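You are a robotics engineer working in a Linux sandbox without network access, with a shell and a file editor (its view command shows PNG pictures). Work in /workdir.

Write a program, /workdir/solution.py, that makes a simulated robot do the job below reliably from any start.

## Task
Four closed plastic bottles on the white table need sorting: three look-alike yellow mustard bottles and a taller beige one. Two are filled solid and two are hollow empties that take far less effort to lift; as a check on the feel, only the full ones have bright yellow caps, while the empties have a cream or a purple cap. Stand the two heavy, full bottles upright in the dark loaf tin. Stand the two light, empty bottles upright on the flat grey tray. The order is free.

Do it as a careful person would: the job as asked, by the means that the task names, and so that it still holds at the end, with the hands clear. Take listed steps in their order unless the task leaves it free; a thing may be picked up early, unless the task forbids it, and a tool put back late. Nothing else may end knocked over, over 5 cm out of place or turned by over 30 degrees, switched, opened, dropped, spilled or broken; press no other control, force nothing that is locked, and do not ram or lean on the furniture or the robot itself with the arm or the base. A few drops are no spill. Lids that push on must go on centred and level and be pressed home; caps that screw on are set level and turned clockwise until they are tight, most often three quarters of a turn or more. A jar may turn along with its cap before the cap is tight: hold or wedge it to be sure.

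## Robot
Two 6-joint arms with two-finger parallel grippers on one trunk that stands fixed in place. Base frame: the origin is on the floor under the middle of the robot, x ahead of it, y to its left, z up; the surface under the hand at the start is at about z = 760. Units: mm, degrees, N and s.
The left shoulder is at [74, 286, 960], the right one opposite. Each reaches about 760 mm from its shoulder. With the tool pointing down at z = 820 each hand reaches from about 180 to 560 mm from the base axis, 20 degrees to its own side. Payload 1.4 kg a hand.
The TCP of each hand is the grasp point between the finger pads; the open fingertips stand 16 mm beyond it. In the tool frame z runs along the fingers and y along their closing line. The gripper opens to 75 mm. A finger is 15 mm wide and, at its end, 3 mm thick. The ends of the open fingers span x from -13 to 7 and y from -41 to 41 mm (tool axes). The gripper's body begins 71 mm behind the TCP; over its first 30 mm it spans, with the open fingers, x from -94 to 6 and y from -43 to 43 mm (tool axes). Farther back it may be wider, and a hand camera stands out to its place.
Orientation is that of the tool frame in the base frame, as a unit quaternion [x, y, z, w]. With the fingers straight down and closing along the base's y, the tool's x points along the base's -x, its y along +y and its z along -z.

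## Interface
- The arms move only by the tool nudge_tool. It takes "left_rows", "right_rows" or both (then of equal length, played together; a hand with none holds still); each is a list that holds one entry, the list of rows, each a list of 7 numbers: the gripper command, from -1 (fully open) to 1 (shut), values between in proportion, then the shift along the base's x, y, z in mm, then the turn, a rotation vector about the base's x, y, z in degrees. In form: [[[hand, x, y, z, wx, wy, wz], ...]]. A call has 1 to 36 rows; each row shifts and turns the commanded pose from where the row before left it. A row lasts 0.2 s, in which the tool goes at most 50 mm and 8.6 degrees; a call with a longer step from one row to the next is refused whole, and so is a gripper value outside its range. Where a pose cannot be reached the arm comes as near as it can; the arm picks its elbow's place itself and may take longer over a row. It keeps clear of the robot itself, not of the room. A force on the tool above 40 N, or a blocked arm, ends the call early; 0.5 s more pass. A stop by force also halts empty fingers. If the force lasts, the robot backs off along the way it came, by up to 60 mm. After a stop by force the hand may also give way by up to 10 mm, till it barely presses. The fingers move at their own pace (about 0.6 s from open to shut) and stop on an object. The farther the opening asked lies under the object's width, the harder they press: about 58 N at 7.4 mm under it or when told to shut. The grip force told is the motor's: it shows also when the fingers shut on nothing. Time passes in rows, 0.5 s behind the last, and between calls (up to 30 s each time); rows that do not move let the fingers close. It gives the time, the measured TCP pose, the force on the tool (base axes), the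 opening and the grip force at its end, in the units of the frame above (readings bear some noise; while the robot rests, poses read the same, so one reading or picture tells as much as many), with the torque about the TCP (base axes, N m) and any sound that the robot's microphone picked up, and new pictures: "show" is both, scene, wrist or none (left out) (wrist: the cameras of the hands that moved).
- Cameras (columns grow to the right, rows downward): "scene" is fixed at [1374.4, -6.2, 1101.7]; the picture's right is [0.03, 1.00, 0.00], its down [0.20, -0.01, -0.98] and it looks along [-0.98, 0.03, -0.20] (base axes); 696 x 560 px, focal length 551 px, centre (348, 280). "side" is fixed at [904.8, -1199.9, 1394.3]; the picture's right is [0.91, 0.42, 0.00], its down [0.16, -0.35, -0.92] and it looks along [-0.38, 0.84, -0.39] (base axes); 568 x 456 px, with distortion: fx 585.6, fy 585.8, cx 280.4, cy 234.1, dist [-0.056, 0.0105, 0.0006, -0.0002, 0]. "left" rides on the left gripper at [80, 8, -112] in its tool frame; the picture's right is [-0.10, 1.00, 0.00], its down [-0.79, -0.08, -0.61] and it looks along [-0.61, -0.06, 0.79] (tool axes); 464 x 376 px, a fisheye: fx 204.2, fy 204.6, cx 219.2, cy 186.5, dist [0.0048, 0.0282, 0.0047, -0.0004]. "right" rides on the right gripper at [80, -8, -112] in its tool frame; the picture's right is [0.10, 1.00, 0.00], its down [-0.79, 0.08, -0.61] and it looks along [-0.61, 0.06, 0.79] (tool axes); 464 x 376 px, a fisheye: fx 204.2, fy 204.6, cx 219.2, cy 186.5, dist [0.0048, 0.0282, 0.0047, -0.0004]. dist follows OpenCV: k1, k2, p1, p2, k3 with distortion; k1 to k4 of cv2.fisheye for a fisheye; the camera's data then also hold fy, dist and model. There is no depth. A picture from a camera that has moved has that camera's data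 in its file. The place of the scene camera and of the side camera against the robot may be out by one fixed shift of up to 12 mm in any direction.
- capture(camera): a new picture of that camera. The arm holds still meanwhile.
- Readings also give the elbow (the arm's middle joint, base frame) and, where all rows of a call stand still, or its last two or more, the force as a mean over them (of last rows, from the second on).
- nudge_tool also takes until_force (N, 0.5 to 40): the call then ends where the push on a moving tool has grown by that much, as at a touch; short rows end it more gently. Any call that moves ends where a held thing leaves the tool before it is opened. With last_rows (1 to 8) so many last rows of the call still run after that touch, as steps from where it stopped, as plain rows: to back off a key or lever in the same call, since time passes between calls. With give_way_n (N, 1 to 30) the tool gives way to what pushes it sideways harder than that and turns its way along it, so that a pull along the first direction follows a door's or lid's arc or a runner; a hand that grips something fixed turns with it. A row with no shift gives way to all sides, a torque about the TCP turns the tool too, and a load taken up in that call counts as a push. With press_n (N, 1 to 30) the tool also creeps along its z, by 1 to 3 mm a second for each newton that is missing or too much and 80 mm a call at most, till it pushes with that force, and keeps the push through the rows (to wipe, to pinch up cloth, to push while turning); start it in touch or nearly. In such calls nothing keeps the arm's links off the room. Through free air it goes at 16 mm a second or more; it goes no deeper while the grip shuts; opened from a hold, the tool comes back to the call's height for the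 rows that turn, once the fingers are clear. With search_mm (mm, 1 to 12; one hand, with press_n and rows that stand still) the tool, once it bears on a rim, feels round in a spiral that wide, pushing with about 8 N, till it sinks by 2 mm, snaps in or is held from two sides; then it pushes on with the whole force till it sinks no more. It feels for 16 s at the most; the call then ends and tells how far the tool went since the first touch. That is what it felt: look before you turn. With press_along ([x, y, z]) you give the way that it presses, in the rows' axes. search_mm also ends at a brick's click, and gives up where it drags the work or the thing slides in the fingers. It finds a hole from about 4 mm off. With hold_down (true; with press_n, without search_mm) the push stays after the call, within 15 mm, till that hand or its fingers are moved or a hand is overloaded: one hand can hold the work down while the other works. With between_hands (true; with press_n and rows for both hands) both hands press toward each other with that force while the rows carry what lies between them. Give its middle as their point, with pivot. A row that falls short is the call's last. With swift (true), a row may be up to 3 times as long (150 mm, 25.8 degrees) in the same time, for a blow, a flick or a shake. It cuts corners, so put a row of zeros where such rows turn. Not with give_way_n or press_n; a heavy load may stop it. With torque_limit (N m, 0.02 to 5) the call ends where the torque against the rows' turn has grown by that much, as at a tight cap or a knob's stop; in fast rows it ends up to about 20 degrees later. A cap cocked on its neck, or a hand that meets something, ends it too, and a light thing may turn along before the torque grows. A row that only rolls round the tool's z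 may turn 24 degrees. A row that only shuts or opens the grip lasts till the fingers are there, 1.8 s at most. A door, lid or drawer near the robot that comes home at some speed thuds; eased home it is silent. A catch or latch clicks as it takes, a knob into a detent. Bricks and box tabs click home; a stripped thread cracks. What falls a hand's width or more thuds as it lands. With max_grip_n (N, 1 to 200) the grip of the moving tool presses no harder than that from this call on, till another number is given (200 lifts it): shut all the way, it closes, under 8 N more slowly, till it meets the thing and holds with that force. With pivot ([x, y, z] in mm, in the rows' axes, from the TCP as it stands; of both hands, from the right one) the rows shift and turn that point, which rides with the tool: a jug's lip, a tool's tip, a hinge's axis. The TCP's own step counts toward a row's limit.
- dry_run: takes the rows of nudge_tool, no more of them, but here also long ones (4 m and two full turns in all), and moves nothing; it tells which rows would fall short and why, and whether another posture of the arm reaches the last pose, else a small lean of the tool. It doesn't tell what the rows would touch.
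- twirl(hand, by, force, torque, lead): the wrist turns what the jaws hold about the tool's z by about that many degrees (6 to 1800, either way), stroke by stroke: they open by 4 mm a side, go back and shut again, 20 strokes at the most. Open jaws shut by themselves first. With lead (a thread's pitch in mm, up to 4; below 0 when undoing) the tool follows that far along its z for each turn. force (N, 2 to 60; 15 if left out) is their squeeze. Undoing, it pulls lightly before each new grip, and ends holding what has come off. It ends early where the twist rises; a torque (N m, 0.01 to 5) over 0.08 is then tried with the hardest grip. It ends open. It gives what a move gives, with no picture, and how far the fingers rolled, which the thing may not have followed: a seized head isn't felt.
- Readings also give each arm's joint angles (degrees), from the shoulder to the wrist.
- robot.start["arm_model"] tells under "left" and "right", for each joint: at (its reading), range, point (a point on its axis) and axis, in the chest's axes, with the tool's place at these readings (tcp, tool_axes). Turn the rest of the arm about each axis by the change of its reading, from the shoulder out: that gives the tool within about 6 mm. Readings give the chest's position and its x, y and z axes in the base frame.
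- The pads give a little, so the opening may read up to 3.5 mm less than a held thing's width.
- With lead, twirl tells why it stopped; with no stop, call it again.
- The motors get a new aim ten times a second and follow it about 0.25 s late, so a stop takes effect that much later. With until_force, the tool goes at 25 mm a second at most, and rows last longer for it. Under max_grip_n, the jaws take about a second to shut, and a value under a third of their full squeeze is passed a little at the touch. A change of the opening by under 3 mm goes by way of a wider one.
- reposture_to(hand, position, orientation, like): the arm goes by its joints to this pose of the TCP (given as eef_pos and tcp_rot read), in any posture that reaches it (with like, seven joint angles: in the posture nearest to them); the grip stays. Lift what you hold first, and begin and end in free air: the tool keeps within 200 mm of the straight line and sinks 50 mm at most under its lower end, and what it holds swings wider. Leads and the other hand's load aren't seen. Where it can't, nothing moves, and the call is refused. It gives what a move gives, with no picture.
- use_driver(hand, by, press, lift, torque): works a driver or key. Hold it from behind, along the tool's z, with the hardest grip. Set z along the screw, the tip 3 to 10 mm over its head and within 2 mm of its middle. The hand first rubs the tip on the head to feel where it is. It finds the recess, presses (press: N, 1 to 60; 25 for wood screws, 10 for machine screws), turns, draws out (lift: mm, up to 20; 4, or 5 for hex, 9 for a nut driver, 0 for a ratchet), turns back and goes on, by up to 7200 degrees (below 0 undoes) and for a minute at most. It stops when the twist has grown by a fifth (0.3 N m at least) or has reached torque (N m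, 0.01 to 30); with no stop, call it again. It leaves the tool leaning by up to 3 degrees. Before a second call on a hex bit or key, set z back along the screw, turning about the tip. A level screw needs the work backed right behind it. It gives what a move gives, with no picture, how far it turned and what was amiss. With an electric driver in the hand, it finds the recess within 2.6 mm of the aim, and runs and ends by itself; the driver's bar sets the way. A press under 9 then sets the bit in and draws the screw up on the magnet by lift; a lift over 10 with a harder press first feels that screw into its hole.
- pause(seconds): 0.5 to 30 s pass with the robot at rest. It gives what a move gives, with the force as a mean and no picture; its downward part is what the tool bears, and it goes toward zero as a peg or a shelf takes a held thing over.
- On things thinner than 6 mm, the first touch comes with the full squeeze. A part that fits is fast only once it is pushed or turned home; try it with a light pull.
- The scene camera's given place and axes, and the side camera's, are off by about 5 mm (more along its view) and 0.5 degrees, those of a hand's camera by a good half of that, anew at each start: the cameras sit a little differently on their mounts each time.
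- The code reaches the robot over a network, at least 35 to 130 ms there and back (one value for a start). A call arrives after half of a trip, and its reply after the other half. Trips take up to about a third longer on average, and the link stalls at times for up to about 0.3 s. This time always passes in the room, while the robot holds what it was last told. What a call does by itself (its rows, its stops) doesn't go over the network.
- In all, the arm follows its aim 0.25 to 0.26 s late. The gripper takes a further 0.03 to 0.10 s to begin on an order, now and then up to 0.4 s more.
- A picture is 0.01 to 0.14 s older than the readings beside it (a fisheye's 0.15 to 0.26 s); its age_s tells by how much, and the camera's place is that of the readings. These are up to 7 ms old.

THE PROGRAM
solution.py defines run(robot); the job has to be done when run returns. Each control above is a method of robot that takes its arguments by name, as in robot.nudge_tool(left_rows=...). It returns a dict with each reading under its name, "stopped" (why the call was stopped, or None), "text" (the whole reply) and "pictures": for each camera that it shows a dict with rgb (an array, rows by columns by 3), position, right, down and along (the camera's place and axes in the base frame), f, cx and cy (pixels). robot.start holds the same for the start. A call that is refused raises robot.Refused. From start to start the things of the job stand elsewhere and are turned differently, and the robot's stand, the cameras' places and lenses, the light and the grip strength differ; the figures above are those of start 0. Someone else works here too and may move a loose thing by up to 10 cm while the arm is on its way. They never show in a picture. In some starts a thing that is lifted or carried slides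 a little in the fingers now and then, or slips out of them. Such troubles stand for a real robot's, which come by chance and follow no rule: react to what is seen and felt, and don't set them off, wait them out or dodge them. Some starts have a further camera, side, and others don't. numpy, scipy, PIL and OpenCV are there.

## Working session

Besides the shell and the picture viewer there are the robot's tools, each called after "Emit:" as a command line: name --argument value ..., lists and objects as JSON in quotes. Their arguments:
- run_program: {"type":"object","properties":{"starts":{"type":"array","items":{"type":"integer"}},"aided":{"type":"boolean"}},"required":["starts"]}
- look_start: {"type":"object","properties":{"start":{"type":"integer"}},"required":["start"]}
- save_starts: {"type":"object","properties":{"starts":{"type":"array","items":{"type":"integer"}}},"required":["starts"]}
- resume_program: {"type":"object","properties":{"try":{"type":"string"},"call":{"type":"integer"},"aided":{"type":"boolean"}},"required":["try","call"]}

Start 0 reads:
time: 0.0
left_eef_pos: [266.9, 62.2, 1015.5]
left_tcp_rot: [0.002, 1.0, 0.0, 0.005]
left_contact_force: [-0.7, 0.1, 0.4]
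left_torque: [0.02, -0.04, 0.02]
left_opening: 75.0
left_finger_force: 0.2
left_joint angles: [43.6, 16.6, 0.0, 77.3, 85.7, 90.4, 43.5]
left_elbow: [127.1, 234.7, 1215.7]
right_eef_pos: [303.7, -146.7, 1018.1]
right_tcp_rot: [-0.001, 1.0, 0.003, 0.01]
right_contact_force: [-0.5, 0.0, 0.1]
right_torque: [-0.02, -0.02, 0.0]
right_opening: 74.8
right_finger_force: 0.1
right_joint angles: [28.2, 11.4, 0.0, 83.1, 84.3, 90.3, 28.2]
right_elbow: [125.4, -266.9, 1218.6]
chest position: [-0.1, -0.0, 960.0]
chest axes: [[1.0, 0.0, 0.0], [0.0, 1.0, 0.0], [0.0, 0.0, 1.0]]
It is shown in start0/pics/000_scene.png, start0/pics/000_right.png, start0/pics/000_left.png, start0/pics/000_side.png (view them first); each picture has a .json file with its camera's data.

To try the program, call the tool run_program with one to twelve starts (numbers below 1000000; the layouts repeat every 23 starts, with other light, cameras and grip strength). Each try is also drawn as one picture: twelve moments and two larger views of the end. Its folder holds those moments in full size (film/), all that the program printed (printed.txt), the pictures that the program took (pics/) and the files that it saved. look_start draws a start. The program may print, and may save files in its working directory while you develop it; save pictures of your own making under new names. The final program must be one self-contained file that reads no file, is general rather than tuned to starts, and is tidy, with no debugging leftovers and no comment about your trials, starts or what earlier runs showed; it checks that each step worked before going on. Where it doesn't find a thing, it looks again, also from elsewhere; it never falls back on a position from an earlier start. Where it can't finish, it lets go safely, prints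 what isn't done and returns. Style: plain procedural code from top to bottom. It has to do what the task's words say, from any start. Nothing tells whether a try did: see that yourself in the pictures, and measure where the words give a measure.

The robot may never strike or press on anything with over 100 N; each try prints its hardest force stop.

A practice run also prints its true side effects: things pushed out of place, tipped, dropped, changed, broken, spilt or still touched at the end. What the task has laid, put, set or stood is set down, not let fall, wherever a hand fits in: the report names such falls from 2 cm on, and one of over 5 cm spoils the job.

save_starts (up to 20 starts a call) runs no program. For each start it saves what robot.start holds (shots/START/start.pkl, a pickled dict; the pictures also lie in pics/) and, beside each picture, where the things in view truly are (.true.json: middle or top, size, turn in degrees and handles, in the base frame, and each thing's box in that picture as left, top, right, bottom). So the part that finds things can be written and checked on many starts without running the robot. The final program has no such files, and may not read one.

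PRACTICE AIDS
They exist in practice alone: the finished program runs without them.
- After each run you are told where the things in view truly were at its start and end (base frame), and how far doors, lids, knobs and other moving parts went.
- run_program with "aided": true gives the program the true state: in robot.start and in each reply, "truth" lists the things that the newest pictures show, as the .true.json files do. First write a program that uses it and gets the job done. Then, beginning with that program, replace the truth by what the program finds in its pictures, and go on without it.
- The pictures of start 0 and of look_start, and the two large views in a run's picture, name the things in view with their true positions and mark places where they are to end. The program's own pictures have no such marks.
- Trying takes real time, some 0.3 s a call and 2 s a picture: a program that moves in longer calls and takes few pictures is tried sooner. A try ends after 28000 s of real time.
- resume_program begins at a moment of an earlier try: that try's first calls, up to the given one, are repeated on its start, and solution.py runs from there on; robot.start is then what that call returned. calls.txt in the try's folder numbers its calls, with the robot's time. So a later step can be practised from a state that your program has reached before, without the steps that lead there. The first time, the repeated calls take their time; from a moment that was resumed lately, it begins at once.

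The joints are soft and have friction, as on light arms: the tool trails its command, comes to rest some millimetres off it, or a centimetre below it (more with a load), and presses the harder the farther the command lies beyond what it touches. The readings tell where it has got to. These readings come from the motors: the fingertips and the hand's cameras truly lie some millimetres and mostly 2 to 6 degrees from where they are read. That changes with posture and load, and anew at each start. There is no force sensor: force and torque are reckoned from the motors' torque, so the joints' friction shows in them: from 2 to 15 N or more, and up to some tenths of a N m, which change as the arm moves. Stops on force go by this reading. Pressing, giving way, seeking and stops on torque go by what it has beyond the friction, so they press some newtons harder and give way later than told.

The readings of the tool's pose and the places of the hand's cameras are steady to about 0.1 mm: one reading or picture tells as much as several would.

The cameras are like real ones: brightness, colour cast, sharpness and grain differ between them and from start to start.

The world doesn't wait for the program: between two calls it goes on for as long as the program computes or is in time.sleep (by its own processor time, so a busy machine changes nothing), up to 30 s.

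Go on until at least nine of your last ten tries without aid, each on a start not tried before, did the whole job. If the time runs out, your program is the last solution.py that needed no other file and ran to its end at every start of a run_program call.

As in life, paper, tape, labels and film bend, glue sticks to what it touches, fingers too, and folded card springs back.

```bash
cd /workdir; ls -laR . | head -50; cat start0/pics/*.json; nproc; python3 -c "import cv2, scipy, numpy; print(cv2.__version__, scipy.__version__, numpy.__version__)"
```

```text
.:
total 16
drwxr-xr-x  4 agent agent 4096 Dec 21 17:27 .
drwxr-xr-x 22 root  root  4096 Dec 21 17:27 ..
drwxr-xr-x  2 agent agent 4096 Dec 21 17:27 pics
drwxr-xr-x  3 agent agent 4096 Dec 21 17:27 start0

./pics:
total 8
drwxr-xr-x 2 agent agent 4096 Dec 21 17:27 .
drwxr-xr-x 4 agent agent 4096 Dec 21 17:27 ..

./start0:
total 12
drwxr-xr-x 3 agent agent 4096 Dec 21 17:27 .
drwxr-xr-x 4 agent agent 4096 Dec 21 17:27 ..
drwxr-xr-x 2 agent agent 4096 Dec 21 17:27 pics

./start0/pics:
total 1240
drwxr-xr-x 2 agent agent   4096 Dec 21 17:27 .
drwxr-xr-x 3 agent agent   4096 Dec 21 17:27 ..
-rw-r--r-- 1 agent agent    272 Jan  1  1970 000_left.json
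-rw-r--r-- 1 agent agent 229539 Jan  1  1970 000_left.png
-rw-r--r-- 1 agent agent    271 Jan  1  1970 000_right.json
-rw-r--r-- 1 agent agent 238699 Jan  1  1970 000_right.png
-rw-r--r-- 1 agent agent    194 Jan  1  1970 000_scene.json
-rw-r--r-- 1 agent agent 440301 Jan  1  1970 000_scene.png
-rw-r--r-- 1 agent agent    275 Jan  1  1970 000_side.json
-rw-r--r-- 1 agent agent 325417 Jan  1  1970 000_side.png
{"position": [185.2, 70.2, 1125.8], "right": [0.1025, 0.9947, 0.0004], "down": [0.7804, -0.0806, 0.6201], "along": [0.6169, -0.0632, -0.7845], "f": 204.2, "cx": 219.2, "cy": 186.5, "fy": 204.6, "dist": [0.0048, 0.0282, 0.0047, -0.0004], "model": "fisheye", "age_s": 0.167}{"position": [221.0, -155.0, 1128.0], "right": [-0.097, 0.9953, 0.003], "down": [0.7743, 0.0736, 0.6286], "along": [0.6255, 0.0632, -0.7777], "f": 204.2, "cx": 219.2, "cy": 186.5, "fy": 204.6, "dist": [0.0048, 0.0282, 0.0047, -0.0004], "model": "fisheye", "age_s": 0.188}{"position": [1374.4, -6.2, 1101.7], "right": [0.0315, 0.9995, 0.0], "down": [0.2014, -0.0063, -0.9795], "along": [-0.979, 0.0308, -0.2015], "f": 551.4, "cx": 348.0, "cy": 280.0, "age_s": 0.038}{"position": [904.8, -1199.9, 1394.3], "right": [0.9097, 0.4152, 0.0], "down": [0.1611, -0.3531, -0.9216], "along": [-0.3826, 0.8384, -0.3881], "f": 585.6, "cx": 280.4, "cy": 234.1, "fy": 585.8, "dist": [-0.056, 0.0105, 0.0006, -0.0002, 0], "model": "radial", "age_s": 0.066}2
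4.12.0 1.16.1 2.3.5
```

View /workdir/start0/pics/000_scene.png

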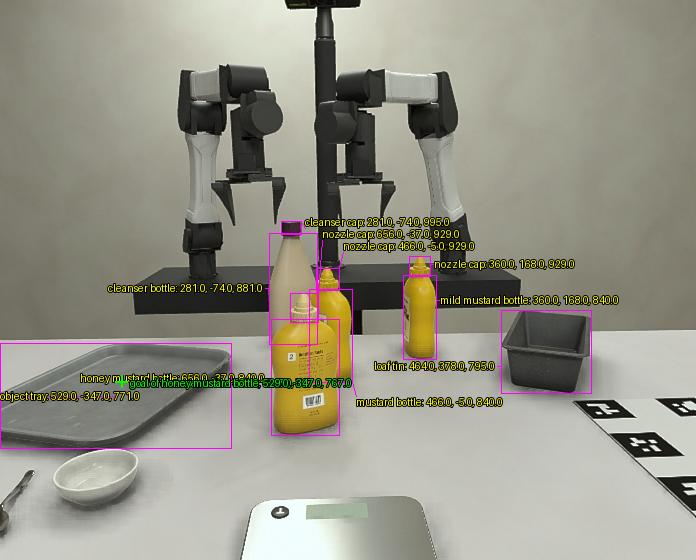

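View /workdir/start0/pics/000_side.png

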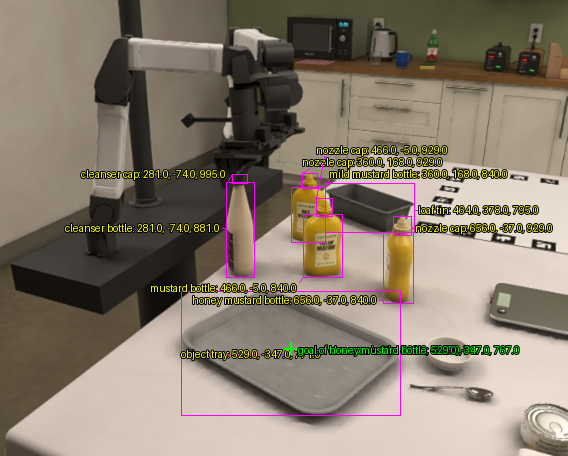

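View /workdir/start0/pics/000_left.png

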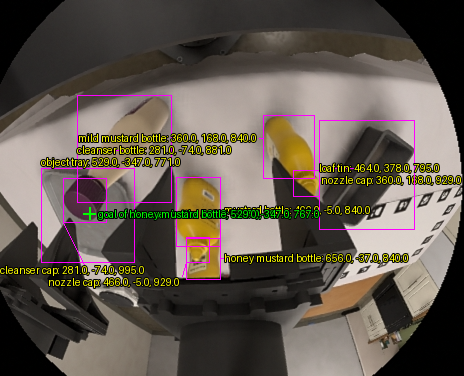

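View /workdir/start0/pics/000_right.png

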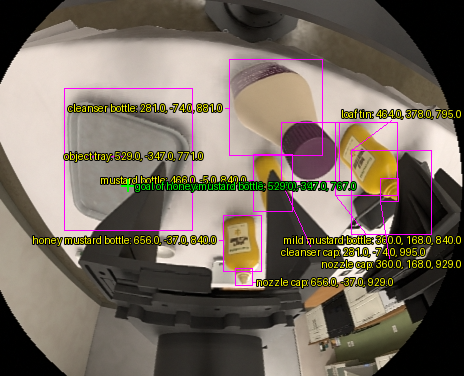

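Emit:
save_starts --starts '[0,1,2,3,4,5,6,7,8,9,10,11]'

```text
shots/0: start.pkl, pics/000_scene.true.json, pics/000_right.true.json, pics/000_left.true.json, pics/000_side.true.json
shots/1: start.pkl, pics/000_scene.true.json, pics/000_right.true.json, pics/000_left.true.json, pics/000_side.true.json
shots/2: start.pkl, pics/000_scene.true.json, pics/000_right.true.json, pics/000_left.true.json, pics/000_side.true.json
shots/3: start.pkl, pics/000_scene.true.json, pics/000_right.true.json, pics/000_left.true.json, pics/000_side.true.json
shots/4: start.pkl, pics/000_scene.true.json, pics/000_right.true.json, pics/000_left.true.json, pics/000_side.true.json
shots/5: start.pkl, pics/000_scene.true.json, pics/000_right.true.json, pics/000_left.true.json, pics/000_side.true.json
shots/6: start.pkl, pics/000_scene.true.json, pics/000_right.true.json, pics/000_left.true.json, pics/000_side.true.json
shots/7: start.pkl, pics/000_scene.true.json, pics/000_right.true.json, pics/000_left.true.json, pics/000_side.true.json
shots/8: start.pkl, pics/000_scene.true.json, pics/000_right.true.json, pics/000_left.true.json, pics/000_side.true.json
shots/9: start.pkl, pics/000_scene.true.json, pics/000_right.true.json, pics/000_left.true.json, pics/000_side.true.json
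shots/10: start.pkl, pics/000_scene.true.json, pics/000_right.true.json, pics/000_left.true.json, pics/000_side.true.json
shots/11: start.pkl, pics/000_scene.true.json, pics/000_right.true.json, pics/000_left.true.json, pics/000_side.true.json
```

```bash
cd /workdir; ls -R shots/0; cat shots/0/pics/000_scene.true.json; echo; python3 -c "
import pickle, numpy as np
d=pickle.load(open('shots/0/start.pkl','rb'))
for k,v in d.items():
    if k=='pictures':
        for c,p in v.items():
            print(c,{kk:(vv if kk!='rgb' else vv.shape) for kk,vv in p.items()})
    else: print(k,repr(v))
"
```

```text
shots/0:
pics
start.pkl

shots/0/pics:
000_left.json
000_left.png
000_left.true.json
000_right.json
000_right.png
000_right.true.json
000_scene.json
000_scene.png
000_scene.true.json
000_side.json
000_side.png
000_side.true.json
{"time_s": 0.0, "things": [{"name": "cleanser bottle", "centre": [281.0, -74.0, 881.0], "size": [99.0, 61.0, 243.0], "yaw": -57.0, "tilt": 0, "foot_top_z": [760.0, 1003.0], "box": [269, 233, 317, 344]}, {"name": "object tray", "centre": [529.0, -347.0, 771.0], "size": [360.0, 270.0, 22.0], "yaw": -17.0, "tilt": 0, "foot_top_z": [760.0, 782.0], "box": [0, 343, 231, 448]}, {"name": "mild mustard bottle", "centre": [360.0, 168.0, 840.0], "size": [91.0, 55.0, 160.0], "yaw": 4.0, "tilt": 0, "foot_top_z": [760.0, 920.0], "box": [403, 275, 436, 359]}, {"name": "mustard bottle", "centre": [466.0, -5.0, 840.0], "size": [91.0, 55.0, 160.0], "yaw": 39.0, "tilt": 0, "foot_top_z": [760.0, 920.0], "box": [309, 289, 352, 382]}, {"name": "honey mustard bottle", "centre": [656.0, -37.0, 840.0], "size": [91.0, 55.0, 160.0], "yaw": -67.0, "tilt": 0, "foot_top_z": [760.0, 920.0], "box": [271, 319, 339, 435]}, {"name": "cleanser cap", "centre": [281.0, -74.0, 995.0],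 "size": [38.0, 38.0, 22.0], "yaw": -57.0, "tilt": 0, "foot_top_z": [984.0, 1006.0], "box": [281, 221, 301, 234]}, {"name": "nozzle cap", "centre": [360.0, 168.0, 929.0], "size": [37.0, 37.0, 34.0], "yaw": 4.0, "tilt": 0, "foot_top_z": [911.0, 946.0], "box": [409, 256, 430, 276]}, {"name": "nozzle cap", "centre": [466.0, -5.0, 929.0], "size": [37.0, 37.0, 34.0], "yaw": 39.0, "tilt": 0, "foot_top_z": [911.0, 946.0], "box": [316, 268, 339, 290]}, {"name": "nozzle cap", "centre": [656.0, -37.0, 929.0], "size": [37.0, 37.0, 34.0], "yaw": -67.0, "tilt": 0, "foot_top_z": [911.0, 946.0], "box": [290, 293, 318, 322]}, {"name": "loaf tin", "centre": [464.0, 378.0, 795.0], "size": [250.0, 130.0, 70.0], "yaw": -26.0, "tilt": 0, "foot_top_z": [760.0, 830.0], "box": [501, 310, 591, 393]}]}
stopped None
text 'time: 0.0\nleft_eef_pos: [266.9, 62.2, 1015.5]\nleft_tcp_rot: [0.002, 1.0, 0.0, 0.005]\nleft_contact_force: [-0.7, 0.1, 0.4]\nleft_torque: [0.02, -0.04, 0.02]\nleft_opening: 75.0\nleft_finger_force: 0.2\nleft_joint angles: [43.6, 16.6, 0.0, 77.3, 85.7, 90.4, 43.5]\nleft_elbow: [127.1, 234.7, 1215.7]\nright_eef_pos: [303.7, -146.7, 1018.1]\nright_tcp_rot: [-0.001, 1.0, 0.003, 0.01]\nright_contact_force: [-0.5, 0.0, 0.1]\nright_torque: [-0.02, -0.02, 0.0]\nright_opening: 74.8\nright_finger_force: 0.1\nright_joint angles: [28.2, 11.4, 0.0, 83.1, 84.3, 90.3, 28.2]\nright_elbow: [125.4, -266.9, 1218.6]\nchest position: [-0.1, -0.0, 960.0]\nchest axes: [[1.0, 0.0, 0.0], [0.0, 1.0, 0.0], [0.0, 0.0, 1.0]]'
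time 0.0
left_eef_pos [266.9, 62.2, 1015.5]
left_tcp_rot [0.002, 1.0, 0.0, 0.005]
left_contact_force [-0.7, 0.1, 0.4]
left_torque [0.02, -0.04, 0.02]
left_opening 75.0
left_finger_force 0.2
left_joint angles [43.6, 16.6, 0.0, 77.3, 85.7, 90.4, 43.5]
left_elbow [127.1, 234.7, 1215.7]
right_eef_pos [303.7, -146.7, 1018.1]
right_tcp_rot [-0.001, 1.0, 0.003, 0.01]
right_contact_force [-0.5, 0.0, 0.1]
right_torque [-0.02, -0.02, 0.0]
right_opening 74.8
right_finger_force 0.1
right_joint angles [28.2, 11.4, 0.0, 83.1, 84.3, 90.3, 28.2]
right_elbow [125.4, -266.9, 1218.6]
chest position [-0.1, -0.0, 960.0]
chest axes [[1.0, 0.0, 0.0], [0.0, 1.0, 0.0], [0.0, 0.0, 1.0]]
scene {'position': array([1374.4,   -6.2, 1101.7]), 'right': array([0.0315, 0.9995, 0.    ]), 'down': array([ 0.2014, -0.0063, -0.9795]), 'along': array([-0.979 ,  0.0308, -0.2015]), 'f': 551.4, 'cx': 348.0, 'cy': 280.0, 'age_s': 0.038, 'rgb': (560, 696, 3)}
right {'position': array([ 221., -155., 1128.]), 'right': array([-0.097 ,  0.9953,  0.003 ]), 'down': array([0.7743, 0.0736, 0.6286]), 'along': array([ 0.6255,  0.0632, -0.7777]), 'f': 204.2, 'cx': 219.2, 'cy': 186.5, 'fy': 204.6, 'dist': array([ 0.0048,  0.0282,  0.0047, -0.0004]), 'model': 'fisheye', 'age_s': 0.188, 'rgb': (376, 464, 3)}
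left {'position': array([ 185.2,   70.2, 1125.8]), 'right': array([1.025e-01, 9.947e-01, 4.000e-04]), 'down': array([ 0.7804, -0.0806,  0.6201]), 'along': array([ 0.6169, -0.0632, -0.7845]), 'f': 204.2, 'cx': 219.2, 'cy': 186.5, 'fy': 204.6, 'dist': array([ 0.0048,  0.0282,  0.0047, -0.0004]), 'model': 'fisheye', 'age_s': 0.167, 'rgb': (376, 464, 3)}
side {'position': array([  904.8, -1199.9,  1394.3]), 'right': array([0.9097, 0.4152, 0.    ]), 'down': array([ 0.1611, -0.3531, -0.9216]), 'along': array([-0.3826,  0.8384, -0.3881]), 'f': 585.6, 'cx': 280.4, 'cy': 234.1, 'fy': 585.8, 'dist': array([-0.056 ,  0.0105,  0.0006, -0.0002,  0.    ]), 'model': 'radial', 'age_s': 0.066, 'rgb': (456, 568, 3)}
arm_model {'left': {'at': [43.65, 16.62, 0.0, 77.27, 85.68, 90.37, 43.46], 'range': [[-148.0, 173.0], [-88.0, 118.0], [0.0, 0.0], [2.0, 175.0], [-88.0, 88.0], [2.0, 178.0], [-118.0, 118.0]], 'point': [[60.0, 300.0, -40.9], [74.5, 286.2, 0.0], [74.5, 286.2, 0.0], [129.1, 234.1, 253.0], [308.9, 62.5, 296.2], [337.9, 34.9, 222.5], [309.7, 62.2, 186.9]], 'axis': [[0.0, 0.0, -1.0], [0.6902, 0.7236, 0.0], [0.0, 0.0, 0.0], [0.6902, 0.7236, 0.0], [0.6902, 0.7236, 0.0], [0.7236, -0.6902, 0.0076], [-0.01, 0.0005, 1.0]], 'slides': [False, False, False, False, False, False, False], 'tcp': [267.0, 62.2, 55.5], 'tool_axes': [[-0.9999, 0.0033, -0.01], [0.0033, 1.0, -0.0005], [0.01, -0.0005, -1.0]]}, 'right': {'at': [28.23, 11.4, 0.0, 83.12, 84.3, 90.3, 28.17], 'range': [[-148.0, 173.0], [-88.0, 118.0], [0.0, 0.0], [2.0, 175.0], [-88.0, 88.0], [2.0, 178.0], [-118.0, 118.0]], 'point': [[60.0, -300.0, -40.9], [77.6, -290.5, 0.0], [77.6, -290.5, 0.0], [123.6, -265.8, 258.8], [343.0, -148.1, 299.3], [379.1, -128.7, 226.1], [345.0, -147.2, 190.0]], 'axis': [[0.0, 0.0, 1.0], [-0.473, 0.8811, 0.0],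 [0.0, 0.0, 0.0], [-0.473, 0.8811, 0.0], [-0.473, 0.8811, 0.0], [-0.8809, -0.4729, -0.0205], [0.0206, 0.0051, -0.9998]], 'slides': [False, False, False, False, False, False, False], 'tcp': [303.7, -146.6, 58.1], 'tool_axes': [[-0.9998, -0.0009, -0.0206], [-0.001, 1.0, 0.0051], [0.0206, 0.0051, -0.9998]]}}
```

Emit:
save_starts --starts '[12,13,14,15,16,17,18,19,20,21,22,23,24,25,26,27,28,29,30,31]'

```text
shots/12: start.pkl, pics/000_scene.true.json, pics/000_right.true.json, pics/000_left.true.json, pics/000_side.true.json
shots/13: start.pkl, pics/000_scene.true.json, pics/000_right.true.json, pics/000_left.true.json, pics/000_side.true.json
shots/14: start.pkl, pics/000_scene.true.json, pics/000_right.true.json, pics/000_left.true.json, pics/000_side.true.json
shots/15: start.pkl, pics/000_scene.true.json, pics/000_right.true.json, pics/000_left.true.json, pics/000_side.true.json
shots/16: start.pkl, pics/000_scene.true.json, pics/000_right.true.json, pics/000_left.true.json, pics/000_side.true.json
shots/17: start.pkl, pics/000_scene.true.json, pics/000_right.true.json, pics/000_left.true.json, pics/000_side.true.json
shots/18: start.pkl, pics/000_scene.true.json, pics/000_right.true.json, pics/000_left.true.json, pics/000_side.true.json
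shots/19: start.pkl, pics/000_scene.true.json, pics/000_right.true.json, pics/000_left.true.json, pics/000_side.true.json
shots/20: start.pkl, pics/000_scene.true.json, pics/000_right.true.json, pics/000_left.true.json, pics/000_side.true.json
shots/21: start.pkl, pics/000_scene.true.json, pics/000_right.true.json, pics/000_left.true.json, pics/000_side.true.json
shots/22: start.pkl, pics/000_scene.true.json, pics/000_right.true.json, pics/000_left.true.json, pics/000_side.true.json
shots/23: start.pkl, pics/000_scene.true.json, pics/000_right.true.json, pics/000_left.true.json, pics/000_side.true.json
shots/24: start.pkl, pics/000_scene.true.json, pics/000_right.true.json, pics/000_left.true.json, pics/000_side.true.json
shots/25: start.pkl, pics/000_scene.true.json, pics/000_right.true.json, pics/000_left.true.json, pics/000_side.true.json
shots/26: start.pkl, pics/000_scene.true.json, pics/000_right.true.json, pics/000_left.true.json, pics/000_side.true.json
shots/27: start.pkl, pics/000_scene.true.json, pics/000_right.true.json, pics/000_left.true.json, pics/000_side.true.json
shots/28: start.pkl, pics/000_scene.true.json, pics/000_right.true.json, pics/000_left.true.json, pics/000_side.true.json
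shots/29: start.pkl, pics/000_scene.true.json, pics/000_right.true.json, pics/000_left.true.json, pics/000_side.true.json
shots/30: start.pkl, pics/000_scene.true.json, pics/000_right.true.json, pics/000_left.true.json, pics/000_side.true.json
shots/31: start.pkl, pics/000_scene.true.json, pics/000_right.true.json, pics/000_left.true.json, pics/000_side.true.json
```

```bash
cd /workdir; cat > tab.py <<'E'
import json,pickle,glob,sys,os
import numpy as np
for s in sorted(int(x) for x in os.listdir('shots')):
    d=pickle.load(open(f'shots/{s}/start.pkl','rb'))
    th={}
    for f in glob.glob(f'shots/{s}/pics/*.true.json'):
        for t in json.load(open(f))['things']:
            th[(t['name'],tuple(t['centre']))]=t
    print(s,list(d['pictures']),d['pictures']['scene']['position'],d['pictures']['scene']['f'],d['left_eef_pos'],d['right_eef_pos'],d['chest position'])
    for k in sorted(th):
        t=th[k]
        if 'cap' in t['name']: continue
        print('    ',t['name'],t['centre'],t['size'],t['yaw'],t['foot_top_z'])
E
python3 tab.py
```

```text
0 ['scene', 'right', 'left', 'side'] [1374.4   -6.2 1101.7] 551.4 [266.9, 62.2, 1015.5] [303.7, -146.7, 1018.1] [-0.1, -0.0, 960.0]
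     cleanser bottle [281.0, -74.0, 881.0] [99.0, 61.0, 243.0] -57.0 [760.0, 1003.0]
     honey mustard bottle [656.0, -37.0, 840.0] [91.0, 55.0, 160.0] -67.0 [760.0, 920.0]
     loaf tin [464.0, 378.0, 795.0] [250.0, 130.0, 70.0] -26.0 [760.0, 830.0]
     mild mustard bottle [360.0, 168.0, 840.0] [91.0, 55.0, 160.0] 4.0 [760.0, 920.0]
     mustard bottle [466.0, -5.0, 840.0] [91.0, 55.0, 160.0] 39.0 [760.0, 920.0]
     object tray [529.0, -347.0, 771.0] [360.0, 270.0, 22.0] -17.0 [760.0, 782.0]Traceback (most recent call last):
  File "/workdir/tab.py", line 8, in <module>
    th[(t['name'],tuple(t['centre']))]=t
                        ~^^^^^^^^^^
KeyError: 'centre'
```

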